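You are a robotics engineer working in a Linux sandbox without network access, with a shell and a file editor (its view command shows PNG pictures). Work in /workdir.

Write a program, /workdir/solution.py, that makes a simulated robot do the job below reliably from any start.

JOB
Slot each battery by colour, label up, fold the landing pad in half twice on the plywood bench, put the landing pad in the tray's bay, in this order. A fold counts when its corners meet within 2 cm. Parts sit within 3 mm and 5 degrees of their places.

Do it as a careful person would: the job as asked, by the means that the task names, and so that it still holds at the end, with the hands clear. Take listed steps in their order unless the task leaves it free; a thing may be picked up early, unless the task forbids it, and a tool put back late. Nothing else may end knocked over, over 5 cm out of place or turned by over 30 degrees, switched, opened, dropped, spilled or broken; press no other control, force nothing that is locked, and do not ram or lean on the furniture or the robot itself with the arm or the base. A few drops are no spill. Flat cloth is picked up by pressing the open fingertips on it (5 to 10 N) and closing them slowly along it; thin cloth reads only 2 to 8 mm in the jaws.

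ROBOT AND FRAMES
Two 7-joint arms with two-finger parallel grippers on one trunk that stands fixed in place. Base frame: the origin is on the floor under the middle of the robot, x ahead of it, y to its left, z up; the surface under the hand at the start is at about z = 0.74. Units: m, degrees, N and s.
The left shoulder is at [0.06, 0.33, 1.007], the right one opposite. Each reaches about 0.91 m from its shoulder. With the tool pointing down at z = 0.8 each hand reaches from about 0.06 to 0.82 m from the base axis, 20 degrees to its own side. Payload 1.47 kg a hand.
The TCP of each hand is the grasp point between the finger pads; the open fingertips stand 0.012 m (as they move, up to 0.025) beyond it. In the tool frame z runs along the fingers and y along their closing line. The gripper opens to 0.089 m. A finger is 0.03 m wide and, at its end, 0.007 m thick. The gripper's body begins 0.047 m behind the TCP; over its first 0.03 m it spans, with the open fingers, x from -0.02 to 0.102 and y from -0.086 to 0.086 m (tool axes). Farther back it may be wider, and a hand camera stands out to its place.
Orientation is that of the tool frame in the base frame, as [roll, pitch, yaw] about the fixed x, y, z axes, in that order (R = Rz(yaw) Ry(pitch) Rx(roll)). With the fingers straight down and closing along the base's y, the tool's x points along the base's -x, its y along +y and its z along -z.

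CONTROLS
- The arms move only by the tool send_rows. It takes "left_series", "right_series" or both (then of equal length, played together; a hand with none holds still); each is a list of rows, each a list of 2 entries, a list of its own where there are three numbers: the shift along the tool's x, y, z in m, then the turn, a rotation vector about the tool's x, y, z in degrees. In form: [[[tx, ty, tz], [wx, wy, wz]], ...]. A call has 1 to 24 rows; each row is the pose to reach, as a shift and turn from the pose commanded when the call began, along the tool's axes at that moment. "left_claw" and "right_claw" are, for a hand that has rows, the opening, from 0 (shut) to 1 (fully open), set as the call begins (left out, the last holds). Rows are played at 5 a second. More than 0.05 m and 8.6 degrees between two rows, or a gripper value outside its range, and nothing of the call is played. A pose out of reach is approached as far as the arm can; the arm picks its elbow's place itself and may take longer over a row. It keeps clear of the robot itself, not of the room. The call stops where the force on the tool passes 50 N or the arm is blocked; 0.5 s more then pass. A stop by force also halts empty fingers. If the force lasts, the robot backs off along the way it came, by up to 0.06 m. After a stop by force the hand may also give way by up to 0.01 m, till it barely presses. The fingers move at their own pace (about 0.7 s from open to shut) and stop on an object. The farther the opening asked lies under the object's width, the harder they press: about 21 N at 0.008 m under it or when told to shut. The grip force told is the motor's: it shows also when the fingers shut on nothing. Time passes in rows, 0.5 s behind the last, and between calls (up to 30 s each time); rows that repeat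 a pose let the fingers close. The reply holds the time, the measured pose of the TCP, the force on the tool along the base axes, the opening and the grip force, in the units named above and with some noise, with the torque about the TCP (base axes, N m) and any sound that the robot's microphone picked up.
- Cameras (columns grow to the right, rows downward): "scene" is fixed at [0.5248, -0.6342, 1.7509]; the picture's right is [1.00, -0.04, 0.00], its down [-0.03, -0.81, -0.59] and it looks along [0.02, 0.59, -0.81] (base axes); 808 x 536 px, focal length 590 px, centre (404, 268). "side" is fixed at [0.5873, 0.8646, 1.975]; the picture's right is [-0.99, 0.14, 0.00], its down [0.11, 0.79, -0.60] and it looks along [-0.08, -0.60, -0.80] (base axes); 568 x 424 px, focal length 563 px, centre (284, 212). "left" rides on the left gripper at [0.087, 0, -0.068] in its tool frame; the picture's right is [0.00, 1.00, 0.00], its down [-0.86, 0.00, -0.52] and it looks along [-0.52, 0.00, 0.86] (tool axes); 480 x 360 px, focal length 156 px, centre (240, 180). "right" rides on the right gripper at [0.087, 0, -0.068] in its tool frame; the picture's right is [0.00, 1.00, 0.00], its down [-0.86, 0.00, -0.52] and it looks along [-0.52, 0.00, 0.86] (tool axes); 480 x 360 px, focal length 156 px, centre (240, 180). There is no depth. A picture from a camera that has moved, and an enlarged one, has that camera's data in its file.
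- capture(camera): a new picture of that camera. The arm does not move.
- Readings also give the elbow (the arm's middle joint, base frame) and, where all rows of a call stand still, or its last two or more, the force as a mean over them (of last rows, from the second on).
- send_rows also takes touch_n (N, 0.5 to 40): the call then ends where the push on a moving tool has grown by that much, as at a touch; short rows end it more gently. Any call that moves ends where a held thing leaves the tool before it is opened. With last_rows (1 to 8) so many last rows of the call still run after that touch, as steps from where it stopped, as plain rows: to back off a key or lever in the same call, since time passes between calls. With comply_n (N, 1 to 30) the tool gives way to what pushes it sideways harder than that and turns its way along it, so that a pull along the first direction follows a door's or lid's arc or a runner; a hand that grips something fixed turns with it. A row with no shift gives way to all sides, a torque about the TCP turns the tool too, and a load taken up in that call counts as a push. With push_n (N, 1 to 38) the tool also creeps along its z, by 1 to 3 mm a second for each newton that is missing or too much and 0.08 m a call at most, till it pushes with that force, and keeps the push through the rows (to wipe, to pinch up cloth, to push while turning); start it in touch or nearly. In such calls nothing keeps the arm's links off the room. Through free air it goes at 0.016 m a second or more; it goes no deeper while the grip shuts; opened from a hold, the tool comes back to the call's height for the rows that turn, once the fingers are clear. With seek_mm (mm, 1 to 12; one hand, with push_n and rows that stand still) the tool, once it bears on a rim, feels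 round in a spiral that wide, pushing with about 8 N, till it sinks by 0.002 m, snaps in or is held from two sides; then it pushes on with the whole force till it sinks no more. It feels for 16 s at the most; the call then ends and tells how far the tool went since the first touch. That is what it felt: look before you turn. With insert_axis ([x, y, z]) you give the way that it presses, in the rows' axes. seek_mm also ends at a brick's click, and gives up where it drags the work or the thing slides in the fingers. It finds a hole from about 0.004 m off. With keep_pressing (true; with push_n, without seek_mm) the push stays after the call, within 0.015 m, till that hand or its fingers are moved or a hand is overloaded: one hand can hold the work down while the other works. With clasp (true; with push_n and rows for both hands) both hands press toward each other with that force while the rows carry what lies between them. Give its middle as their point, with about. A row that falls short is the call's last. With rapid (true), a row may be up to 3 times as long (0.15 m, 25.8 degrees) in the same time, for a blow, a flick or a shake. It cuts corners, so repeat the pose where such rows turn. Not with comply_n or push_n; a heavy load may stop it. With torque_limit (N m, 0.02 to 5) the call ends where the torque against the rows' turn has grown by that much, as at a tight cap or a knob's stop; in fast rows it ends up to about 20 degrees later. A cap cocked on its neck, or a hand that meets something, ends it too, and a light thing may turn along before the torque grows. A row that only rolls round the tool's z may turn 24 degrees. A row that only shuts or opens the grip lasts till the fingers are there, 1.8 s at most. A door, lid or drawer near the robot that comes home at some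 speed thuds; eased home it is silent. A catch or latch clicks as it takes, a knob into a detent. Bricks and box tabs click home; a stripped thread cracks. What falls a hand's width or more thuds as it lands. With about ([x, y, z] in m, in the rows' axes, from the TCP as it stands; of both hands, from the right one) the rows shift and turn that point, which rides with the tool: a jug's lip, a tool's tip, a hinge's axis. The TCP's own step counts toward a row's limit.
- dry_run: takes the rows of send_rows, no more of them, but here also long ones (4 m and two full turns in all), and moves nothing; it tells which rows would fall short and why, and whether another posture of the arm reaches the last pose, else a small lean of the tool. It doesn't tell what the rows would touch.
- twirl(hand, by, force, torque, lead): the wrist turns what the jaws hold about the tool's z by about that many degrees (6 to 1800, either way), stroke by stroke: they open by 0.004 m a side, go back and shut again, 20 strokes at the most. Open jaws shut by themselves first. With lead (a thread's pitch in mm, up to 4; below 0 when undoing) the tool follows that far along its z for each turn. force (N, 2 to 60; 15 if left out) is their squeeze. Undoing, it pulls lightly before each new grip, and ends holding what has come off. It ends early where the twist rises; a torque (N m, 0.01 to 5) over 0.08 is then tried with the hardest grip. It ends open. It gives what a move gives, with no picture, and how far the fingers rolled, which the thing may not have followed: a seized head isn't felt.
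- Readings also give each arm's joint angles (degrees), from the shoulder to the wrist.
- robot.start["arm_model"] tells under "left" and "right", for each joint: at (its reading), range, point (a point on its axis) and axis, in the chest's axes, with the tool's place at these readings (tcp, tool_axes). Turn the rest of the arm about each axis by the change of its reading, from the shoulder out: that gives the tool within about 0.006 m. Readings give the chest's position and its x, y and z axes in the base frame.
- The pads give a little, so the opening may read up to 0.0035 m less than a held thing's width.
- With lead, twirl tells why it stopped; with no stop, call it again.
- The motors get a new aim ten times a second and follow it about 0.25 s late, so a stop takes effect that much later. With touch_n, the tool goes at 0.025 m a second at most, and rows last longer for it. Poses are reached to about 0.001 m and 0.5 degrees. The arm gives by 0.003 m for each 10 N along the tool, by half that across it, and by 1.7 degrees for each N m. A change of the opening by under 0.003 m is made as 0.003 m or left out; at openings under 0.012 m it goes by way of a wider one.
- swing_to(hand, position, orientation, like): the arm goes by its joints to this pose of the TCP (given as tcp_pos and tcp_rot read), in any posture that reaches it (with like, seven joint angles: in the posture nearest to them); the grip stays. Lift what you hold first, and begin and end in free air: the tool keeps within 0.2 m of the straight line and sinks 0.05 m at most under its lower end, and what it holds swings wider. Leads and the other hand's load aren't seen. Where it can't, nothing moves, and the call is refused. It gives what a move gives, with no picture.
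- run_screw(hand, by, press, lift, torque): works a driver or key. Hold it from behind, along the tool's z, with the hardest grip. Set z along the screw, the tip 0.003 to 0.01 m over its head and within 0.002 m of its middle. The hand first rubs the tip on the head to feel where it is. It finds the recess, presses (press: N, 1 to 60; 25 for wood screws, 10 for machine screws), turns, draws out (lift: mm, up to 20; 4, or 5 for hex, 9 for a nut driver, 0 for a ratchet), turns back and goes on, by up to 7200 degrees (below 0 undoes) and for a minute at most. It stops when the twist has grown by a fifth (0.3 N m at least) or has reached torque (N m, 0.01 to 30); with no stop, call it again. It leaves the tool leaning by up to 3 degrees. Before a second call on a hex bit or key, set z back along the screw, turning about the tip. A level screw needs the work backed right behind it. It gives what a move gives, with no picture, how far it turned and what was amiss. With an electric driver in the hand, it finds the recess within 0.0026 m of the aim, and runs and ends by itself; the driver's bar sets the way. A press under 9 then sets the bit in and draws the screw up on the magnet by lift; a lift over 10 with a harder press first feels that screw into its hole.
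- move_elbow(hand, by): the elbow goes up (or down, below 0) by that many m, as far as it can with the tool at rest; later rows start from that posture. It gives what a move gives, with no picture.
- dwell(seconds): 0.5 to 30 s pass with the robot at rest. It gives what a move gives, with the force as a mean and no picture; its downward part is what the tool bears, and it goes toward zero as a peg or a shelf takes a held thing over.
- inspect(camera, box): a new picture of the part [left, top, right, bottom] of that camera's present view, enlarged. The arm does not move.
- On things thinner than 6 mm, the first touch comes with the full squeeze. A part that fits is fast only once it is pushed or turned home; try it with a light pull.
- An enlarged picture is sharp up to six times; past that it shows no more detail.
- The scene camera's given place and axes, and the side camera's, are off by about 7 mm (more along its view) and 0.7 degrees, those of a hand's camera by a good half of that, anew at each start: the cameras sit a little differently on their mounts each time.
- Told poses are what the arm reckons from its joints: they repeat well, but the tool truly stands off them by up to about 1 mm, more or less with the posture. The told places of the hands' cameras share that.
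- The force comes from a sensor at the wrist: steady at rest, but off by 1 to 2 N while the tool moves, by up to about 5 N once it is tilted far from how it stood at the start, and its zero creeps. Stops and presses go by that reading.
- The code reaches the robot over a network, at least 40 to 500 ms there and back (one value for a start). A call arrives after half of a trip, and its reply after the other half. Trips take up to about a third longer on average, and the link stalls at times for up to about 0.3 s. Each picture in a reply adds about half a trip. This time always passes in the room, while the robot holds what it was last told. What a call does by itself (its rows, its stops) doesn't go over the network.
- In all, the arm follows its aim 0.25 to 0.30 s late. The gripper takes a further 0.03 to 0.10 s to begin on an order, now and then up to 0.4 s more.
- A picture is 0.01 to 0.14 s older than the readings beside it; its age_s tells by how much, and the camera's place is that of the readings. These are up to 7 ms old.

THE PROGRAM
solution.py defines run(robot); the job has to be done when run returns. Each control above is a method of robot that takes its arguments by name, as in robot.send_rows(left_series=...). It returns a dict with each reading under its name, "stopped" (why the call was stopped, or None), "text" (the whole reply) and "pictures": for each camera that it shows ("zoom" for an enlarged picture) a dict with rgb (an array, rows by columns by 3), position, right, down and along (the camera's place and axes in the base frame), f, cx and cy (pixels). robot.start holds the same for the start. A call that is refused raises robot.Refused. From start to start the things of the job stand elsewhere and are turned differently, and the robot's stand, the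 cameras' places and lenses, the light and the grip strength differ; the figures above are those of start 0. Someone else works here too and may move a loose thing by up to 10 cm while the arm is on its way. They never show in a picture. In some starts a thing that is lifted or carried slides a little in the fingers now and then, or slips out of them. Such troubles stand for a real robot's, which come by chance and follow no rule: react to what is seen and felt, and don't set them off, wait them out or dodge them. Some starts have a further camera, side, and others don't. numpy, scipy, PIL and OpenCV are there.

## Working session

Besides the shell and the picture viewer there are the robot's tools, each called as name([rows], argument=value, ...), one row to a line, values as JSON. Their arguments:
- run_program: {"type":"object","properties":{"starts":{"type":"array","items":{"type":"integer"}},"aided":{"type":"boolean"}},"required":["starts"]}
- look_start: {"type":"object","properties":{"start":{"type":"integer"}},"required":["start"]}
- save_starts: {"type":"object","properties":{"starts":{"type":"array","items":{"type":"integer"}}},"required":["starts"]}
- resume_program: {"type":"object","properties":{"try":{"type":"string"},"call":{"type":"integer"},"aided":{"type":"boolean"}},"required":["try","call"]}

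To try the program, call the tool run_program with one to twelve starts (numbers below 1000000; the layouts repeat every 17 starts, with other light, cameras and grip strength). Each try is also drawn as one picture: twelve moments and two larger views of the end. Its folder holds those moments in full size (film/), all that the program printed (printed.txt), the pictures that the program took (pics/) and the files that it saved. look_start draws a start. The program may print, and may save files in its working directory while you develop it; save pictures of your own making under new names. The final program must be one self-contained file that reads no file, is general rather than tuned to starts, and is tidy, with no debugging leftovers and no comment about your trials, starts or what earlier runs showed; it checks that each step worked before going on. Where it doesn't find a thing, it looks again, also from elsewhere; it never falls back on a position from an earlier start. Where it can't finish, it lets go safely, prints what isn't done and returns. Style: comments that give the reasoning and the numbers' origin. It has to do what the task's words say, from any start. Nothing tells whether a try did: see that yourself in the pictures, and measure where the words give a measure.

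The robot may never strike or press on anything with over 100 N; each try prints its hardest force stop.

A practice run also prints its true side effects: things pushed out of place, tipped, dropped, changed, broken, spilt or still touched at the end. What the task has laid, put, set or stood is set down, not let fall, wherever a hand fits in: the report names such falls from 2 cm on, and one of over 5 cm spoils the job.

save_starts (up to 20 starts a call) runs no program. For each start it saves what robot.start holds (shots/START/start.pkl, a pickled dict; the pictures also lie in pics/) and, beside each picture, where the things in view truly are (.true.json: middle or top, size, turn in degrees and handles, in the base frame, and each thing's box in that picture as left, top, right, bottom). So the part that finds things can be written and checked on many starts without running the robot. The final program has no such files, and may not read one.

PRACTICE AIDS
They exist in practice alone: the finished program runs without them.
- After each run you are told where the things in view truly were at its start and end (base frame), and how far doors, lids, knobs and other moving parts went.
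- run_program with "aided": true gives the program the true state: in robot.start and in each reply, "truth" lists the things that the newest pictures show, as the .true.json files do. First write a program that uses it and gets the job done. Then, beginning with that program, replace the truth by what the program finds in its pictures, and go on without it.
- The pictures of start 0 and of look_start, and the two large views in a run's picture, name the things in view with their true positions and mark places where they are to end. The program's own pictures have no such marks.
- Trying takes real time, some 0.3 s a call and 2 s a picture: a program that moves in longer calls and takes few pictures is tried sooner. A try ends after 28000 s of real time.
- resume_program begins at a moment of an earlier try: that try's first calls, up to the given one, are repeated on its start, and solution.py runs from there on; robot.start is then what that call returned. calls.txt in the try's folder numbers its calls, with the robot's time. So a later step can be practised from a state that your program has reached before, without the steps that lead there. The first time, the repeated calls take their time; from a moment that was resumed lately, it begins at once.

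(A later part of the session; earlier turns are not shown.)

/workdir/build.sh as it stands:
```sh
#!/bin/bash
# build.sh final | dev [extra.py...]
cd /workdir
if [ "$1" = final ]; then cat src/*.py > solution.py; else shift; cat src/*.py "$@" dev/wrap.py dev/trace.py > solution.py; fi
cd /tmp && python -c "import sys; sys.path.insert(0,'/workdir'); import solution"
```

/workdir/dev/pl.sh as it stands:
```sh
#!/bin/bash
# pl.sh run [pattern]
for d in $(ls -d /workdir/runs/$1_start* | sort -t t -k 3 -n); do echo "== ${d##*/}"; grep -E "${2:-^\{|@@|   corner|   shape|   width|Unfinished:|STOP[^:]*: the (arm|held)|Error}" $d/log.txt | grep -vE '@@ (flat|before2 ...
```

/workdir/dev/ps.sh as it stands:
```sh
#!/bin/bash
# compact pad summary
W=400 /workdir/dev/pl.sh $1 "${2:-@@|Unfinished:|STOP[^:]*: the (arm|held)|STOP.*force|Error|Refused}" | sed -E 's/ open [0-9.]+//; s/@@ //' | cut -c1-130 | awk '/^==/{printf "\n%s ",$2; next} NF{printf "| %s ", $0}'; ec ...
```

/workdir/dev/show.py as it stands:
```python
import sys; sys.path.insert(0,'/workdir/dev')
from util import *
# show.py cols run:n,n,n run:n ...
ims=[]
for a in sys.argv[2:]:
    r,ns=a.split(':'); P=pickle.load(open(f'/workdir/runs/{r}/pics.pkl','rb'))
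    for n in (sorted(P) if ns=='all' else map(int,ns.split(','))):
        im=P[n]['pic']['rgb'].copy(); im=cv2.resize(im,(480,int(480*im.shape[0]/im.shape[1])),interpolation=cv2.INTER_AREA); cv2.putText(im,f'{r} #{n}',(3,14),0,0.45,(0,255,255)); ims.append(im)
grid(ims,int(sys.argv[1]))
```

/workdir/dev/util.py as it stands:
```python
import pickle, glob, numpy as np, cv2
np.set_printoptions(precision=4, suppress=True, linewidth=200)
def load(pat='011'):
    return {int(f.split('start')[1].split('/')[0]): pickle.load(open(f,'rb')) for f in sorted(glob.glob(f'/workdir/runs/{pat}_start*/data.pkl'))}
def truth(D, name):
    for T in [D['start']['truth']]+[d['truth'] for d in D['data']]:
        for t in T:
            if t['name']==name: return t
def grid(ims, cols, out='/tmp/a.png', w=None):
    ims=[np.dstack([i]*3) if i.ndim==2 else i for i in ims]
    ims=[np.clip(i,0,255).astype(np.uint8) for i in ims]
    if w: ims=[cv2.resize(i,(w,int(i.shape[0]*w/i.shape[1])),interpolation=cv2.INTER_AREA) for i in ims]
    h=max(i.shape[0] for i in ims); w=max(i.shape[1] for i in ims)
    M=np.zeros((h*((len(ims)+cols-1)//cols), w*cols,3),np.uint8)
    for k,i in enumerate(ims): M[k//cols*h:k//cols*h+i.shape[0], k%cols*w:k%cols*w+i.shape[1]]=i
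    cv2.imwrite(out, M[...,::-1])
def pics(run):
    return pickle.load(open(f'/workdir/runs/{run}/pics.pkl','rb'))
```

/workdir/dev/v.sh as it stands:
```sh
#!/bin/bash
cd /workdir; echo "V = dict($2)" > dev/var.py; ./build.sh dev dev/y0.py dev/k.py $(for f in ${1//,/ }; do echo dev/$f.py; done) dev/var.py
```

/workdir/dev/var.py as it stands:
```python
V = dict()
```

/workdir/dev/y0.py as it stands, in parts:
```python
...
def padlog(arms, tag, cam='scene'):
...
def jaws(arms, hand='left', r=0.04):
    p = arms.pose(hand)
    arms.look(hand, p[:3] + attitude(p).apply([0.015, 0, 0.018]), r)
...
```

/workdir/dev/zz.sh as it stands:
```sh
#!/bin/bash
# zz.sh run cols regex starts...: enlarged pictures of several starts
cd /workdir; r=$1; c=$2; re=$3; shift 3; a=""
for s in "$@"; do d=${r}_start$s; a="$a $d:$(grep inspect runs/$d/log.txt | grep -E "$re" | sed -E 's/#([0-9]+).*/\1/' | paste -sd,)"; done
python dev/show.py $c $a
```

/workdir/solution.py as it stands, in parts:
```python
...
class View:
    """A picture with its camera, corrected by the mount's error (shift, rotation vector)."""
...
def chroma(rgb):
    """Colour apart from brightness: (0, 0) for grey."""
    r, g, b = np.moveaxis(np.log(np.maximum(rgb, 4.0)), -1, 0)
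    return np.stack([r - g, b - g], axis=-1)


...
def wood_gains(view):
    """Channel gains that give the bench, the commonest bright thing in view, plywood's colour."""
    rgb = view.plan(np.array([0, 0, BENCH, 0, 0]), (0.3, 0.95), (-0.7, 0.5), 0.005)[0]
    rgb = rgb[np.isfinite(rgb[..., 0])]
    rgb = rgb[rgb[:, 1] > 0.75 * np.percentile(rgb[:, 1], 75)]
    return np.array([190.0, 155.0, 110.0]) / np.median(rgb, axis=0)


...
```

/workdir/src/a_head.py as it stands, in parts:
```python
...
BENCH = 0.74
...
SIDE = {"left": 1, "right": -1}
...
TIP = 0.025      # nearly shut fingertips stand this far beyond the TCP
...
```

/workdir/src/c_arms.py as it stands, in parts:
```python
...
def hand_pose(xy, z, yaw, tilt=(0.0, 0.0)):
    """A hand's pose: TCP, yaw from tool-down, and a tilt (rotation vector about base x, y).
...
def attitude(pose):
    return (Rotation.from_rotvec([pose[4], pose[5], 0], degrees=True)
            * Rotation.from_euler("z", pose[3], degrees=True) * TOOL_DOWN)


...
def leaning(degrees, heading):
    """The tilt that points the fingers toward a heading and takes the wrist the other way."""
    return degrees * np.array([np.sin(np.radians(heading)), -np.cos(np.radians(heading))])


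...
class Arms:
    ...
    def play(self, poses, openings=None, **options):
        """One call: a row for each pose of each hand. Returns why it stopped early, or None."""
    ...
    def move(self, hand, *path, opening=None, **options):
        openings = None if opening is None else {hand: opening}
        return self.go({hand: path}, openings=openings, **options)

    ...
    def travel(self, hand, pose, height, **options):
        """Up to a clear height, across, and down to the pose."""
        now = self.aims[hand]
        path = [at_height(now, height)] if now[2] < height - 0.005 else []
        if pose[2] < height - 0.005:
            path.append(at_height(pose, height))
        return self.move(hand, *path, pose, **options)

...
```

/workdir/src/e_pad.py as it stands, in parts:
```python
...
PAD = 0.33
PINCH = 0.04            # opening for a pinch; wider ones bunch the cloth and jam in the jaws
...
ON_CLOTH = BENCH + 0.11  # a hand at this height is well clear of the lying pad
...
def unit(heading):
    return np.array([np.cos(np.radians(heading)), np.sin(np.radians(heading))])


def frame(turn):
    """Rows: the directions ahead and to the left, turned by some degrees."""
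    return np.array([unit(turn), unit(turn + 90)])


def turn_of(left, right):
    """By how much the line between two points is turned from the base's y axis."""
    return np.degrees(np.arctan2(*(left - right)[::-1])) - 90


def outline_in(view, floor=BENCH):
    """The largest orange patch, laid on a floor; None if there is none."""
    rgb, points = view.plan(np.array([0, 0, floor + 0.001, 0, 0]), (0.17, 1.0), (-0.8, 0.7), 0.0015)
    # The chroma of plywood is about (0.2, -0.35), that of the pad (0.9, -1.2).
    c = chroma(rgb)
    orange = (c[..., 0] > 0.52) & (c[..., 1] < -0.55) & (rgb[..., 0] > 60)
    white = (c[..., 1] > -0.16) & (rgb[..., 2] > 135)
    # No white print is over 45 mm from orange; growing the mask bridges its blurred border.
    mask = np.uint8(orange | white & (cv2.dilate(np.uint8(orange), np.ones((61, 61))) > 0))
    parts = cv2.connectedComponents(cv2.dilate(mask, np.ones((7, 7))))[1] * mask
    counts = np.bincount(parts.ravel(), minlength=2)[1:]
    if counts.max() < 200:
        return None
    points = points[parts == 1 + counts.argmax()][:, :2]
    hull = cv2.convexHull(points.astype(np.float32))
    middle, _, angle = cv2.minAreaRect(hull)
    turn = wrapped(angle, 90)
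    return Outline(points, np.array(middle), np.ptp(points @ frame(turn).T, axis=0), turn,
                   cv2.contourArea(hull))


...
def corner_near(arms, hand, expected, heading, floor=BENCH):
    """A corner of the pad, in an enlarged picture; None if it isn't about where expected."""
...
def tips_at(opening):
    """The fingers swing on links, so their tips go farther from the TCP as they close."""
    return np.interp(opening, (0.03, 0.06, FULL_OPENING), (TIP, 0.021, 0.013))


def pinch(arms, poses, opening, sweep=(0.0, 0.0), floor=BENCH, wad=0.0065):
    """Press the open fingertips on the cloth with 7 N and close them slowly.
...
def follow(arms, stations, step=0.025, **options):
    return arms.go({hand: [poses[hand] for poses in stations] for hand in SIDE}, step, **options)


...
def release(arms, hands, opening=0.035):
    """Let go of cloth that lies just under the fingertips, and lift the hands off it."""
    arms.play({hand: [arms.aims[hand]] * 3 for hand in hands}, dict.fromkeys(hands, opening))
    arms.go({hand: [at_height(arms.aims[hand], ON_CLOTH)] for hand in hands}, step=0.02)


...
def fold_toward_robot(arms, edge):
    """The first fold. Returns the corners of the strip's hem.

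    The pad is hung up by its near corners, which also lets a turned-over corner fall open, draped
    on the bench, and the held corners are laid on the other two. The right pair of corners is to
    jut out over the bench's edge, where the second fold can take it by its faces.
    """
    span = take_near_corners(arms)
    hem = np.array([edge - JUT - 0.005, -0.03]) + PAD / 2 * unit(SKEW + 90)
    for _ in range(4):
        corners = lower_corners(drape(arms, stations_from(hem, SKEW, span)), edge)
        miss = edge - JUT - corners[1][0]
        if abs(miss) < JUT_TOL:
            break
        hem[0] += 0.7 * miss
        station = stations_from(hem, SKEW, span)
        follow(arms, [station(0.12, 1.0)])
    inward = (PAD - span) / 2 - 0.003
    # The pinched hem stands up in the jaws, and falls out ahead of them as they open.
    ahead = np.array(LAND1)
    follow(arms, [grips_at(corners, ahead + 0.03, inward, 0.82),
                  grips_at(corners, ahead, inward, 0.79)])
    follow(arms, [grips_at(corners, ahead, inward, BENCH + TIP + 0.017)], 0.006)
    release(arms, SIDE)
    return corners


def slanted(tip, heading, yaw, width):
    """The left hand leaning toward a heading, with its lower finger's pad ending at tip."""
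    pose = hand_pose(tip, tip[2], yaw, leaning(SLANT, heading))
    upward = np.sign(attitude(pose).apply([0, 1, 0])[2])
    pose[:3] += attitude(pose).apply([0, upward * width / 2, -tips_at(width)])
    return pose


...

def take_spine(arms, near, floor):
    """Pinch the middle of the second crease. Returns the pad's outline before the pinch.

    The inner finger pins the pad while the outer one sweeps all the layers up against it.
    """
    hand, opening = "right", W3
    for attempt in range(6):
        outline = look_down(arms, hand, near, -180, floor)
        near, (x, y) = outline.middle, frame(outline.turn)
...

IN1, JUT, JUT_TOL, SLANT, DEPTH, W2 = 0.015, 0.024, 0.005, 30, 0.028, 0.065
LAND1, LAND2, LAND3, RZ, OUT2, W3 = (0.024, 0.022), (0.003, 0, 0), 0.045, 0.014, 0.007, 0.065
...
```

View /tmp/a.png

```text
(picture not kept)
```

```bash
cd /workdir && cat dev/ov.py; python - <<'E'
import sys; sys.path[:0]=['/workdir/dev','/workdir']
from util import *
import solution as S
for st in (18,22,23,27):
    P=pics(f'070_start{st}')
    first=[p for k,p in sorted(P.items()) if p['cam']=='left'][0]['pic']
    g=S.wood_gains(S.View(first,np.zeros(6),np.ones(3)))
    im=P[38]['pic']['rgb'].astype(np.float32)*g
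    for name,(y,x) in dict(floor=(60,200),floor2=(150,180),pad=(130,400),tip=(190,285),shadow=(170,345),wood=(330,380)).items():
        c=im[y-5:y+5,x-5:x+5].reshape(-1,3); ch=S.chroma(c)
        print(st,name,c.mean(0).round(),ch.mean(0).round(2),end=' | ')
    print()
E
grep -E "take_jutting" runs/070_start27/log.txt runs/070_start22/log.txt -h | grep -v -E "capture|inspect" | cut -c1-12,60-200
```

```text
import sys; sys.path.insert(0,'/workdir/dev')
from util import *
exec(open('/workdir/src/a_head.py').read()+open('/workdir/src/b_vision.py').read())
exec(open('/workdir/dev/k.py').read().split('\n')[0])
ims=[]
for a in sys.argv[2:]:
    run,ns=a.split(':'); P=pics(run); st=int(run.split('start')[1])
    M=[m for _,s,m in KNOWN if s==st]
    for n in map(int,ns.split(',')):
        v=View(P[n]['pic'],np.array(M[0][P[n]['cam']]) if M else np.zeros(6),np.ones(3)); im=P[n]['pic']['rgb'].copy()
        T=[t for k in (n,n-1) if k in P for t in P[k]['truth'] if t['name'].startswith('landing')]
        C=np.array(T[0]['own_corners']); print(n,C[1],C[2])
        for k,p in enumerate(v.project(C)):
            if abs(p).max()<2000: cv2.circle(im,tuple(int(q) for q in p),4,(0,255,255),1); cv2.putText(im,str(k),(int(p[0])+5,int(p[1])),0,0.5,(0,255,255))
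        ims.append(im)
grid(ims,int(sys.argv[1]),w=400)
18 floor [66. 42. 26.] [ 0.46 -0.48] | 18 floor2 [70. 44. 22.] [ 0.47 -0.7 ] | 18 pad [255. 109.  34.] [ 0.85 -1.16] | 18 tip [164.  62.  19.] [ 0.97 -1.17] | 18 shadow [202.  81.  26.] [ 0.92 -1.13] | 18 wood [169. 132.  85.] [ 0.25 -0.44] | 
22 floor [50. 30. 12.] [ 0.53 -0.98] | 22 floor2 [55. 36. 19.] [ 0.43 -0.67] | 22 pad [200.  81.  24.] [ 0.9  -1.21] | 22 tip [152.  56.  10.] [ 1.  -1.8] | 22 shadow [158.  61.  15.] [ 0.94 -1.4 ] | 22 wood [148. 116.  78.] [ 0.24 -0.4 ] | 
23 floor [55. 34. 15.] [ 0.49 -0.84] | 23 floor2 [54. 34. 16.] [ 0.46 -0.76] | 23 pad [196.  80.  27.] [ 0.9  -1.09] | 23 tip [166.  64.  15.] [ 0.96 -1.44] | 23 shadow [193.  76.  20.] [ 0.93 -1.32] | 23 wood [143. 111.  71.] [ 0.26 -0.44] | 
27 floor [56. 33. 12.] [ 0.55 -1.01] | 27 floor2 [54. 34. 15.] [ 0.48 -0.79] | 27 pad [236. 100.  30.] [ 0.86 -1.2 ] | 27 tip [206.  80.  19.] [ 0.94 -1.43] | 27 shadow [178.  70.  18.] [ 0.93 -1.38] | 27 wood [177. 141.  96.] [ 0.22 -0.39] | 
#35 63.7  [to_left] {'left_claw': 0.73} l: [0.2808, 0.0841, 0.849] [-166.5, 7.7, -104.6] F[0.0, 0.0, -0.1] w0.0653/0.1  
#36 69.2  [to_left] {'left_claw': 0.73} l: [0.1933, -0.0398, 0.8024] [150.1, -0.2, 104.1] F[0.0, 0.2, -0.2] w0.0653/0.0  
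#39 71.0  [to_left<DEV] {} l: [0.1904, -0.0237, 0.7803] [150.1, -0.1, 104.2] F[0.1, 0.2, -0.2] w0.0653/0.1  
#40 74.0  [to_left<DEV] {} l: [0.2352, -0.0095, 0.7761] [150.2, -0.1, 104.2] F[-0.2, 0.1, 0.0] w0.0653/0.2  
#41 75.1  [to_left<DEV] {'left_claw': 0.45} l: [0.2226, -0.0127, 0.7733] [149.7, 0.0, 104.1] F[-0.7, 0.2, 0.4] w0.0401/0.0  
#42 76.3  [to_left<DEV] {'left_claw': 0.22} l: [0.2137, -0.0146, 0.7697] [149.7, 0.0, 104.1] F[-0.1, 0.1, 0.0] w0.0201/0.0  
#43 77.3  [to_left<DEV] {'left_claw': 0.0} l: [0.2055, -0.0173, 0.7646] [149.7, 0.0, 104.1] F[-0.2, 0.2, 0.2] w0.002/27.6  
#35 69.2  [to_left] {'left_claw': 0.73} l: [0.2789, 0.0872, 0.8488] [-166.5, 7.6, -104.6] F[0.2, 0.2, -0.2] w0.0653/0.1  
#36 75.0  [to_left] {'left_claw': 0.73} l: [0.1921, -0.0361, 0.8026] [149.9, 0.0, 104.2] F[-0.1, 0.0, 0.2] w0.0653/0.1  
#39 79.3  [to_left<DEV] {} l: [0.2126, -0.0283, 0.7498] [150.0, 0.0, 104.2] F[-0.1, -0.2, 0.4] w0.0653/0.0  
#40 81.8  [to_left<DEV] {} l: [0.2333, -0.0227, 0.7759] [150.0, 0.0, 104.2] F[-0.3, -0.2, 0.4] w0.0653/0.0  
#41 83.2  [to_left<DEV] {'left_claw': 0.45} l: [0.2207, -0.0261, 0.7731] [150.0, 0.0, 104.2] F[-0.1, 0.0, -0.1] w0.0403/0.0  
#42 84.5  [to_left<DEV] {'left_claw': 0.22} l: [0.2123, -0.0283, 0.7698] [150.0, 0.0, 104.2] F[0.1, 0.1, 0.3] w0.0203/0.2  
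#43 85.9  [to_left<DEV] {'left_claw': 0.0} l: [0.2041, -0.0301, 0.7648] [150.0, -0.1, 104.1] F[0.1, -0.1, 0.2] w0.008/19.3  
```

```bash
cd /workdir && python - <<'E'
s=open('src/e_pad.py').read()
s=s.replace('''    # The chroma of plywood is about (0.2, -0.35), that of the pad (0.9, -1.2).
    c = chroma(rgb)
    orange = (c[..., 0] > 0.52) & (c[..., 1] < -0.55) & (rgb[..., 0] > 60)
''','''    # The chroma of plywood is about (0.2, -0.35), of the dark floor (0.5, -0.8), of the pad
    # (0.9, -1.2), which glare can pale.
    c, red = chroma(rgb), rgb[..., 0]
    orange = (c[..., 0] > np.interp(red, (90, 140), (0.72, 0.52))) & (c[..., 1] < -0.55) & (red > 75)
''')
a=s.index('def slanted('); b=s.index('def take_spine(')
new='''def slanted(tip, heading, yaw, width, slant):
    """The left hand leaning toward a heading, with its lower finger's pad ending at tip."""
    pose = hand_pose(tip, tip[2], yaw, leaning(slant, heading))
    upward = np.sign(attitude(pose).apply([0, 1, 0])[2])
    pose[:3] += attitude(pose).apply([0, upward * width / 2, -tips_at(width)])
    return pose


def take_jutting_corners(arms, tip, turn, edge):
    """Take the two corners that jut out at tip by their faces. Returns how deep they lie."""
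    heading = turn + 45
    inward = unit(heading)

    def pose(back, height, slant, width=W2):
        root = tip + (edge - tip[0]) / inward[0] * inward
        return slanted(np.r_[root - back * inward, BENCH + height], heading, heading - 90, width,
                       slant)

    arms.travel("left", pose(0.04, 0.03, 28), ON_CLOTH, opening=W2)
    seen = corner_near(arms, "left", tip, heading + 180, BENCH - 0.005)
    tip = tip if seen is None else seen
    jut = (edge - tip[0]) / inward[0]
    arms.move("left", pose(jut + 0.01, 0.004, 28), pose(jut - 0.006, -0.024, 28), step=0.01)
    arms.move("left", pose(jut - 0.007, -0.005, 35), pose(jut - 0.012, 0.006, 45),
              pose(0.001, 0.003, 45), step=0.005)
    for width in (0.04, 0.02, 0):
        arms.play({"left": [pose(0.001, 0.003, 45, width)] * 2}, {"left": width})
    return jut


def fold_to_left(arms, corners, edge):
    """The second fold: the strip's right end is laid on its left end. Returns the pad's middle."""
    turn = turn_of(*corners)
    x, y = frame(turn)
    spine_end = corners[1] + (PAD / 2 - 0.008) * x
    arms.travel("right", hand_pose(spine_end - 0.015 * x + 0.015 * y, 0.83, turn - 180), ON_CLOTH,
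                opening=PINCH)
    depth = take_jutting_corners(arms, corners[1], turn, edge)
    seen = corner_near(arms, "right", spine_end, turn - 45)
    spine_end = spine_end if seen is None else seen
    grip = hand_pose(spine_end - 0.016 * x + 0.015 * y, 0.8, turn - 180)
    arms.move("right", grip)
    pinch(arms, {"right": grip}, PINCH, PINCH / 2 * y)
    first, target, inward = dict(arms.aims), corners[0], unit(turn - 45)

    def landing(back, height, width=0.004):
        root = target + (depth + LAND2[0]) * inward + LAND2[1] * x + LAND2[2] * y
        return slanted(np.r_[root - back * inward, BENCH + height], turn - 45, turn + 45, width, SLANT)

    def station(part, rise):
        last = {"left": landing(0, 0.033),
                "right": hand_pose(target + (grip[:2] - corners[1]) @ x * x - LAND3 * y,
                                   BENCH + TIP + 0.035, turn - 180)}
        return {hand: first[hand] + part * (last[hand] - first[hand]) + (0, 0, rise, 0, 0, 0)
                for hand in SIDE}

    follow(arms, [station(0.05, 0.03), station(0.25, 0.075), station(0.5, 0.085),
                  station(0.75, 0.06)], 0.02)
    seen = corner_near(arms, "left", target, turn + 135)
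    target = target if seen is None else seen
    follow(arms, [station(1, 0)], 0.02)
    follow(arms, [{"left": landing(0, RZ), "right": station(1, -0.013)["right"]}], 0.006)
    note(arms, "landed")
    release(arms, ["right"])
    arms.play({"left": [landing(0, RZ, width) for width in (0.012, 0.02, 0.02)]}, {"left": 0.02})
    note(arms, "opened")
    arms.move("left", landing(0.04, RZ + 0.055, 0.02), step=0.01)
    return target + PAD / 4 * (x - y)


'''
s=s[:a]+new+s[b:]
a=s.index('IN1, JUT')
s=s[:a]+'''IN1, JUT, JUT_TOL, SLANT, W2 = 0.015, 0.018, 0.005, 35, 0.065
LAND1, LAND2, LAND3, RZ, OUT2, W3 = (0.025, 0.021), (0.005, 0, -0.004), 0.04, 0.017, 0.007, 0.065
BAY_X, BAY = 0.208, (0.264, 0.302)
def note(arms, tag): pass
'''
s=s.replace("hem = np.array([edge - JUT - 0.005, -0.03])","hem = np.array([edge - JUT - 0.004, -0.03])")
open('src/e_pad.py','w').write(s)
E
cat >> dev/y0.py <<'E'
def note(arms, tag):
    padlog(arms, tag, 'left'); jaws(arms)
E
dev/v.sh z2 ""
```

```text
(no output)
```

run_program(starts=[18,22,23,27], aided=true)

```text
start 18: the program ran to its end; ended at 102 s after 76 calls; force stops 0; side effects: none; picture: runs/071_start18/film.png
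truly, at the start (base frame, m): green flight pack middle [0.621, -0.187, 0.756], turned -103.0 degrees; pink flight pack middle [0.532, -0.118, 0.756], turned -58.0 degrees; white flight pack middle [0.527, -0.215, 0.756], turned -88.0 degrees; blue flight pack middle [0.633, -0.062, 0.756], turned -109.0 degrees; landing pad middle [0.607, 0.151, 0.741], its own corners [[0.469, 0.335, 0.741], [0.428, 0.01, 0.741], [0.757, -0.026, 0.741], [0.668, 0.167, 0.741]], 88% lying open; plywood bench top [0.625, -0.325, 0.74], turned -90.0 degrees; tray's bay top [0.714, -0.45, 0.744], turned -90.0 degrees; grey field tray middle [0.67, -0.45, 0.758], turned -90.0 degrees
truly, at the end (base frame, m): green flight pack middle [0.621, -0.187, 0.756], turned -103.0 degrees; pink flight pack middle [0.532, -0.118, 0.756], turned -58.0 degrees; white flight pack middle [0.527, -0.215, 0.756], turned -88.0 degrees; blue flight pack middle [0.633, -0.062, 0.756], turned -109.0 degrees; landing pad middle [0.398, 0.137, 0.744], its own corners [[0.373, 0.251, 0.741], [0.375, 0.249, 0.755], [0.375, 0.242, 0.757], [0.377, 0.246, 0.741]], 26% lying open; plywood bench top [0.625, -0.325, 0.74], turned -90.0 degrees; tray's bay top [0.714, -0.45, 0.744], turned -90.0 degrees; grey field tray middle [0.67, -0.45, 0.758], turned -90.0 degrees; white lead middle [0.6, 0.535, 0.742]; white plug middle [0.698, 0.495, 0.746], turned -90.0 degrees

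start 22: the program ran to its end; ended at 157 s after 90 calls; force stops 0; side effects: none; picture: runs/071_start22/film.png
truly, at the start (base frame, m): green flight pack middle [0.632, -0.166, 0.756], turned -82.0 degrees; pink flight pack middle [0.542, -0.04, 0.756], turned -106.0 degrees; white flight pack middle [0.557, -0.144, 0.756], turned -87.0 degrees; blue flight pack middle [0.64, -0.029, 0.756], turned -72.0 degrees; landing pad middle [0.617, 0.171, 0.741], its own corners [[0.452, 0.332, 0.741], [0.462, 0.005, 0.741], [0.792, 0.02, 0.741], [0.674, 0.196, 0.741]], 89% lying open; plywood bench top [0.625, -0.275, 0.74], turned -90.0 degrees; tray's bay top [0.714, -0.4, 0.744], turned -90.0 degrees; grey field tray middle [0.67, -0.4, 0.758], turned -90.0 degrees
truly, at the end (base frame, m): green flight pack middle [0.632, -0.166, 0.756], turned -82.0 degrees; pink flight pack middle [0.542, -0.04, 0.756], turned -106.0 degrees; white flight pack middle [0.557, -0.144, 0.756], turned -87.0 degrees; blue flight pack middle [0.64, -0.029, 0.756], turned -72.0 degrees; landing pad middle [0.367, 0.059, 0.744], its own corners [[0.362, 0.181, 0.741], [0.372, 0.167, 0.754], [0.204, -0.023, 0.729], [0.445, 0.189, 0.741]], 38% lying open; plywood bench top [0.625, -0.275, 0.74], turned -90.0 degrees; tray's bay top [0.714, -0.4, 0.744], turned -90.0 degrees; grey field tray middle [0.67, -0.4, 0.758], turned -90.0 degrees

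start 23: the program ran to its end; ended at 115 s after 76 calls; force stops 0; side effects: none; picture: runs/071_start23/film.png
truly, at the start (base frame, m): green flight pack middle [0.635, -0.203, 0.756], turned -100.0 degrees; pink flight pack middle [0.571, -0.061, 0.756], turned -113.0 degrees; white flight pack middle [0.563, -0.204, 0.756], turned -72.0 degrees; blue flight pack middle [0.666, -0.069, 0.756], turned -88.0 degrees; landing pad middle [0.719, 0.181, 0.741], its own corners [[0.604, 0.38, 0.741], [0.525, 0.063, 0.741], [0.847, -0.012, 0.741], [0.782, 0.19, 0.741]], 89% lying open; plywood bench top [0.625, -0.325, 0.74], turned -90.0 degrees; tray's bay top [0.714, -0.45, 0.744], turned -90.0 degrees; grey field tray middle [0.67, -0.45, 0.758], turned -90.0 degrees
truly, at the end (base frame, m): green flight pack middle [0.635, -0.203, 0.756], turned -100.0 degrees; pink flight pack middle [0.571, -0.061, 0.756], turned -113.0 degrees; white flight pack middle [0.563, -0.204, 0.756], turned -72.0 degrees; blue flight pack middle [0.666, -0.069, 0.756], turned -88.0 degrees; landing pad middle [0.395, 0.129, 0.744], its own corners [[0.37, 0.242, 0.741], [0.369, 0.238, 0.748], [0.375, 0.236, 0.759], [0.376, 0.233, 0.741]], 27% lying open; plywood bench top [0.625, -0.325, 0.74], turned -90.0 degrees; tray's bay top [0.714, -0.45, 0.744], turned -90.0 degrees; grey field tray middle [0.67, -0.45, 0.758], turned -90.0 degrees; white lead middle [0.6, 0.535, 0.742]; white plug middle [0.698, 0.495, 0.746], turned -90.0 degrees

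start 27: the program ran to its end; ended at 105 s after 76 calls; force stops 0; side effects: none; picture: runs/071_start27/film.png
truly, at the start (base frame, m): green flight pack middle [0.656, -0.137, 0.756], turned -112.0 degrees; pink flight pack middle [0.53, -0.078, 0.756], turned -102.0 degrees; white flight pack middle [0.553, -0.178, 0.756], turned -111.0 degrees; blue flight pack middle [0.66, -0.048, 0.756], turned -76.0 degrees; landing pad middle [0.682, 0.2, 0.741], its own corners [[0.487, 0.322, 0.741], [0.566, 0.004, 0.741], [0.885, 0.089, 0.741], [0.733, 0.237, 0.741]], 89% lying open; plywood bench top [0.625, -0.275, 0.74], turned -90.0 degrees; tray's bay top [0.714, -0.4, 0.744], turned -90.0 degrees; grey field tray middle [0.67, -0.4, 0.758], turned -90.0 degrees
truly, at the end (base frame, m): green flight pack middle [0.656, -0.137, 0.756], turned -112.0 degrees; pink flight pack middle [0.53, -0.078, 0.756], turned -102.0 degrees; white flight pack middle [0.553, -0.178, 0.756], turned -111.0 degrees; blue flight pack middle [0.66, -0.048, 0.756], turned -76.0 degrees; landing pad middle [0.395, 0.134, 0.744], its own corners [[0.365, 0.247, 0.741], [0.376, 0.248, 0.747], [0.373, 0.242, 0.749], [0.37, 0.241, 0.741]], 26% lying open; plywood bench top [0.625, -0.275, 0.74], turned -90.0 degrees; tray's bay top [0.714, -0.4, 0.744], turned -90.0 degrees; grey field tray middle [0.67, -0.4, 0.758], turned -90.0 degrees; white lead middle [0.6, 0.585, 0.742]
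```

```bash
cd /workdir && dev/ps.sh 071; dev/zz.sh 071 4 'side_view|jaws' 18 22 23 27
```

```text
071_start18 | edge 221.5 | w 2.9 2.0 | hem -30.9 x 207 err [-1,-3] [-1,3] z 0 | F1 R [5,5,2] L [4,1,1] C2 [202,-36,738] C3 [377,249,741] | T R [0,1,-1] L [3,2,1] C2 [206,-35,759] C3 [377,248,741] | depth 18 w 2.3 | w 5.2 | landed C0 [-5,3,0] C1 [6,-18,32] C2 [8,-14,35] MAX 41 xy 24 C3 [377,245,741] top 0.776 | opened C0 [-6,4,0] C1 [9,-17,34] C2 [15,-19,39] MAX 50 xy 31 C3 [377,245,741] top 0.78 | F2 C0 [-6,2,0] C1 [-3,2,14] C2 [0,-4,16] MAX 18 xy 9 C3 [377,246,741] top 0.768 
071_start22 | edge 218.5 | w 2.4 4.0 | hem -31.4 x 164 err [-93,-38] [-50,-82] z 0 | hem -30.6 x 194 err [-91,-46] [-48,-83] z 1 | hem -30.7 x 199 err [-90,-46] [-49,-82] z 1 | F1 R [60,-67,5] L [-54,-50,2] C2 [187,-19,720] C3 [445,190,741] | T R [65,-62,32] L [-65,-52,6] C2 [186,-19,718] C3 [445,189,741] | depth 15 w 1.6 | w 0.0 | landed R [54,242,38] L [-67,-49,4] C2 [204,-23,729] C3 [445,189,741] | opened R [58,237,43] L [-67,-49,4] C2 [204,-23,729] C3 [445,189,741] | F2 R [50,249,25] L [-68,-48,0] C2 [204,-23,729] C3 [445,189,741] 
071_start23 | edge 220.5 | w 5.1 2.4 | hem -30.8 x 205 err [0,-2] [-2,6] z -1 | F1 R [7,8,2] L [-2,3,0] C2 [194,-44,738] C3 [374,242,741] | T R [3,5,-5] L [-4,3,0] C2 [203,-42,763] C3 [374,241,741] | depth 25 w 2.4 | w 2.0 | landed C0 [-7,5,0] C1 [7,-19,33] C2 [7,-13,40] MAX 46 xy 28 C3 [376,233,741] top 0.785 | opened C0 [-7,5,0] C1 [13,-24,35] C2 [17,-18,45] MAX 56 xy 35 C3 [376,233,741] top 0.786 | F2 C0 [-10,5,0] C1 [-9,1,7] C2 [-2,2,18] MAX 20 xy 11 C3 [376,233,741] top 0.759 
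071_start27 | edge 219.5 | w 2.4 4.1 | hem -30.4 x 202 err [1,-3] [-3,5] z -1 | F1 R [5,2,3] L [5,1,1] C2 [198,-42,736] C3 [368,246,741] | T R [-1,-2,3] L [3,1,1] C2 [204,-41,761] C3 [369,246,741] | depth 22 w 2.4 | w 4.8 | landed C0 [-5,3,0] C1 [11,-13,37] C2 [14,-12,37] MAX 44 xy 24 C3 [370,241,741] top 0.778 | opened C0 [-6,3,0] C1 [13,-16,40] C2 [16,-14,41] MAX 50 xy 28 C3 [370,241,741] top 0.782 | F2 C0 [-7,3,0] C1 [2,9,6] C2 [2,2,8] MAX 13 xy 11 C3 [370,241,741] top 0.77 
```

View /tmp/a.png

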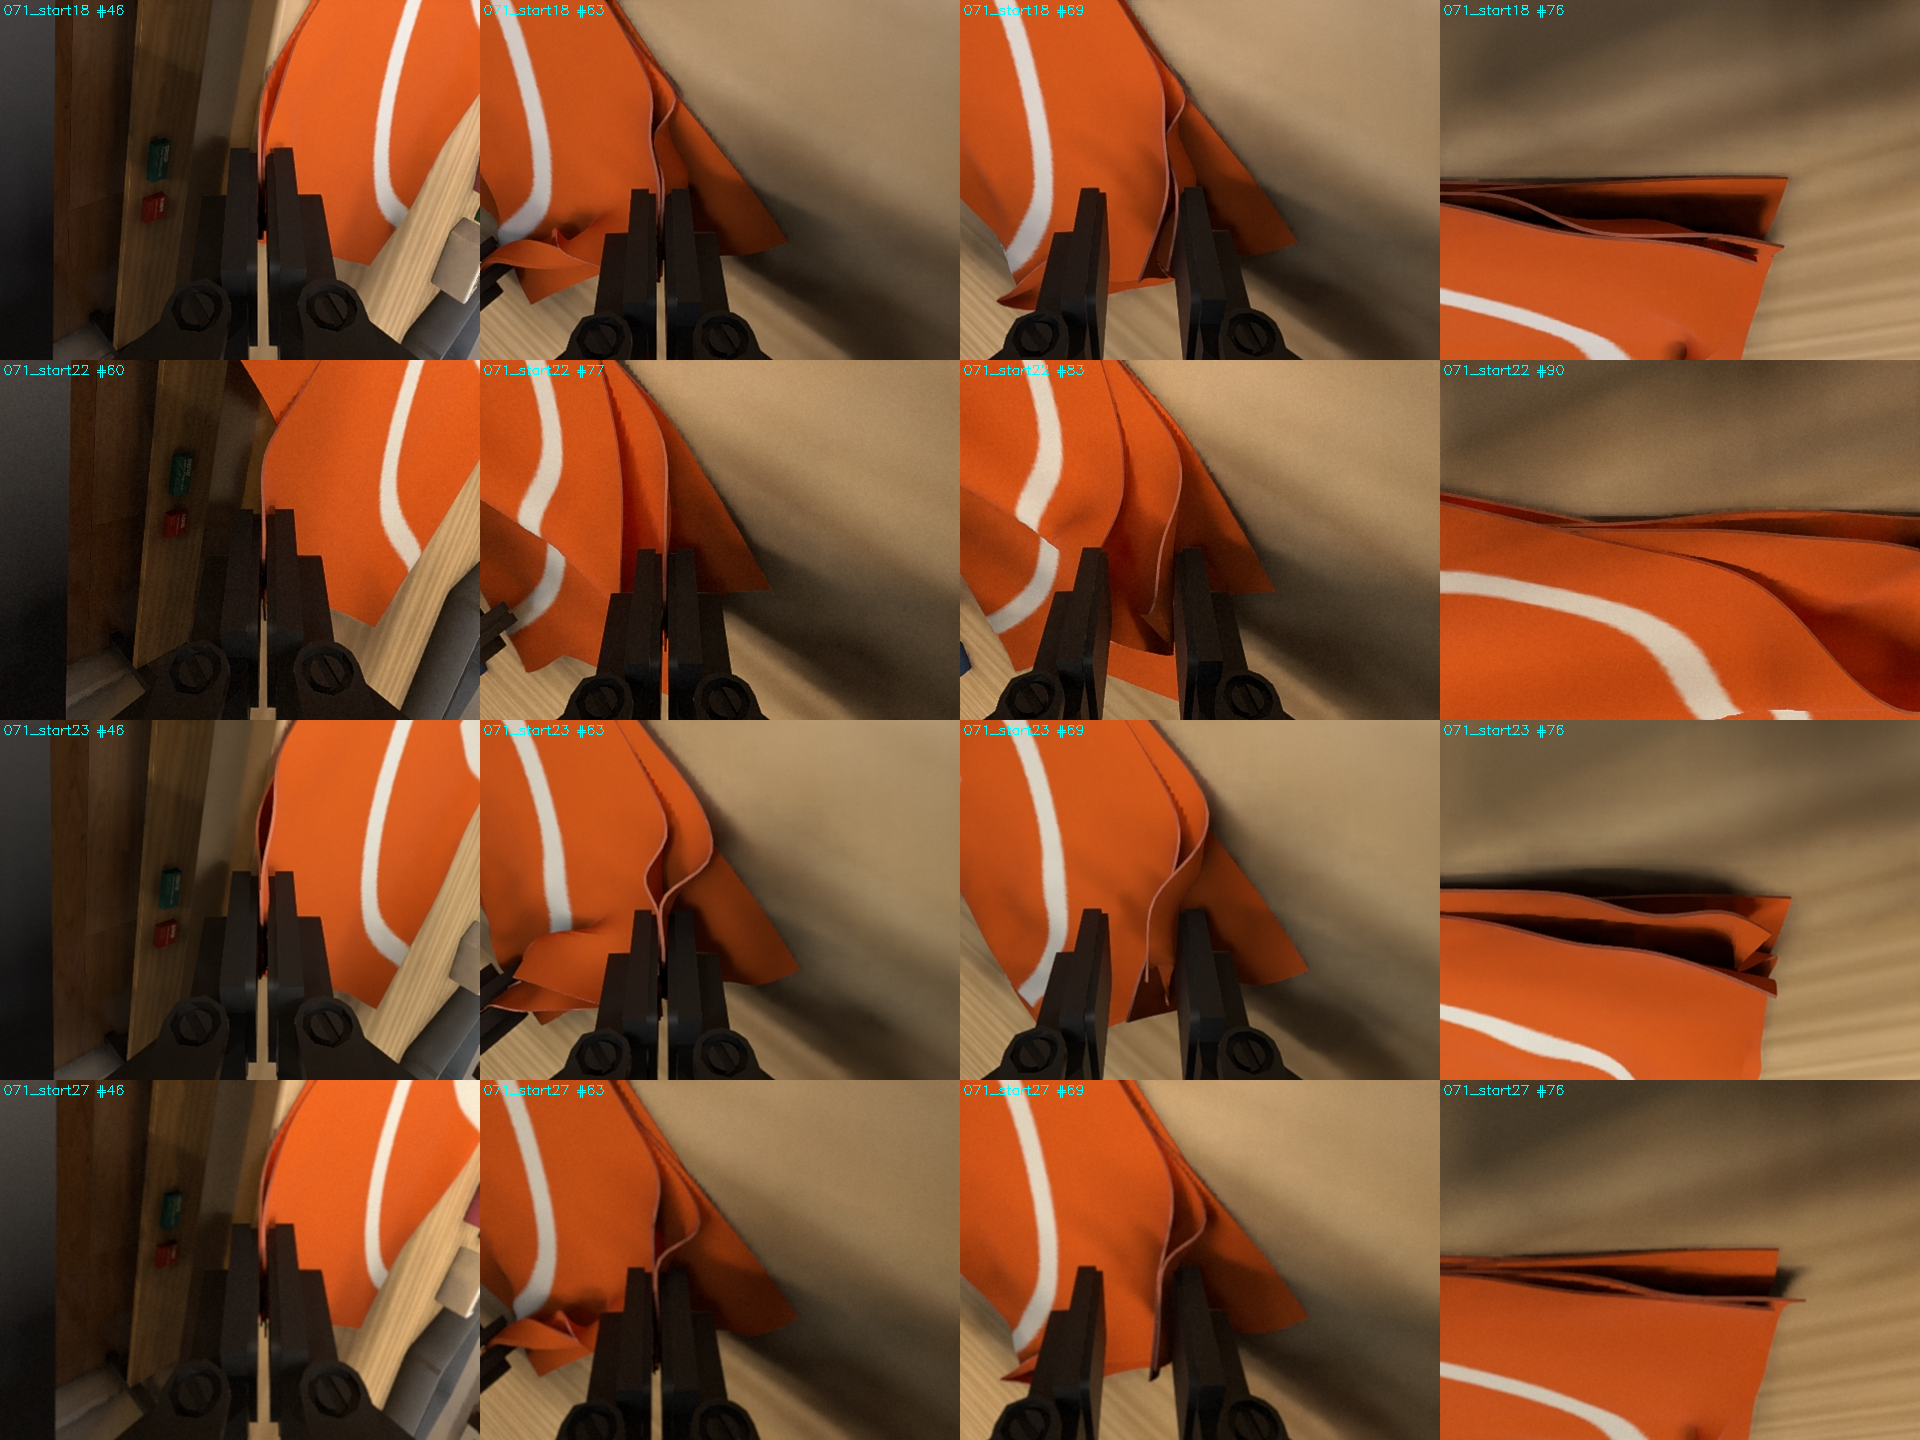

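```bash
cd /workdir && grep -E "drape" runs/071_start22/log.txt | grep capture | cut -c1-60; python dev/ov.py 4 071_start22:8,26,27,33,34,40,41 | cut -c1-80
```

```text
#27 capture {'camera': 'left'} [look<drape<fold_toward_robot
#28 capture {'camera': 'right'} [look<drape<fold_toward_robo
#34 capture {'camera': 'left'} [look<drape<fold_toward_robot
#35 capture {'camera': 'right'} [look<drape<fold_toward_robo
#41 capture {'camera': 'left'} [look<drape<fold_toward_robot
#42 capture {'camera': 'right'} [look<drape<fold_toward_roboTraceback (most recent call last):
  File "/workdir/dev/ov.py", line 10, in <module>
    v=View(P[n]['pic'],np.array(M[0][P[n]['cam']]) if M else np.zeros(6),np.ones(3)); im=P[n]['pic']['rgb'].copy()
           ~^^^
KeyError: 8
```

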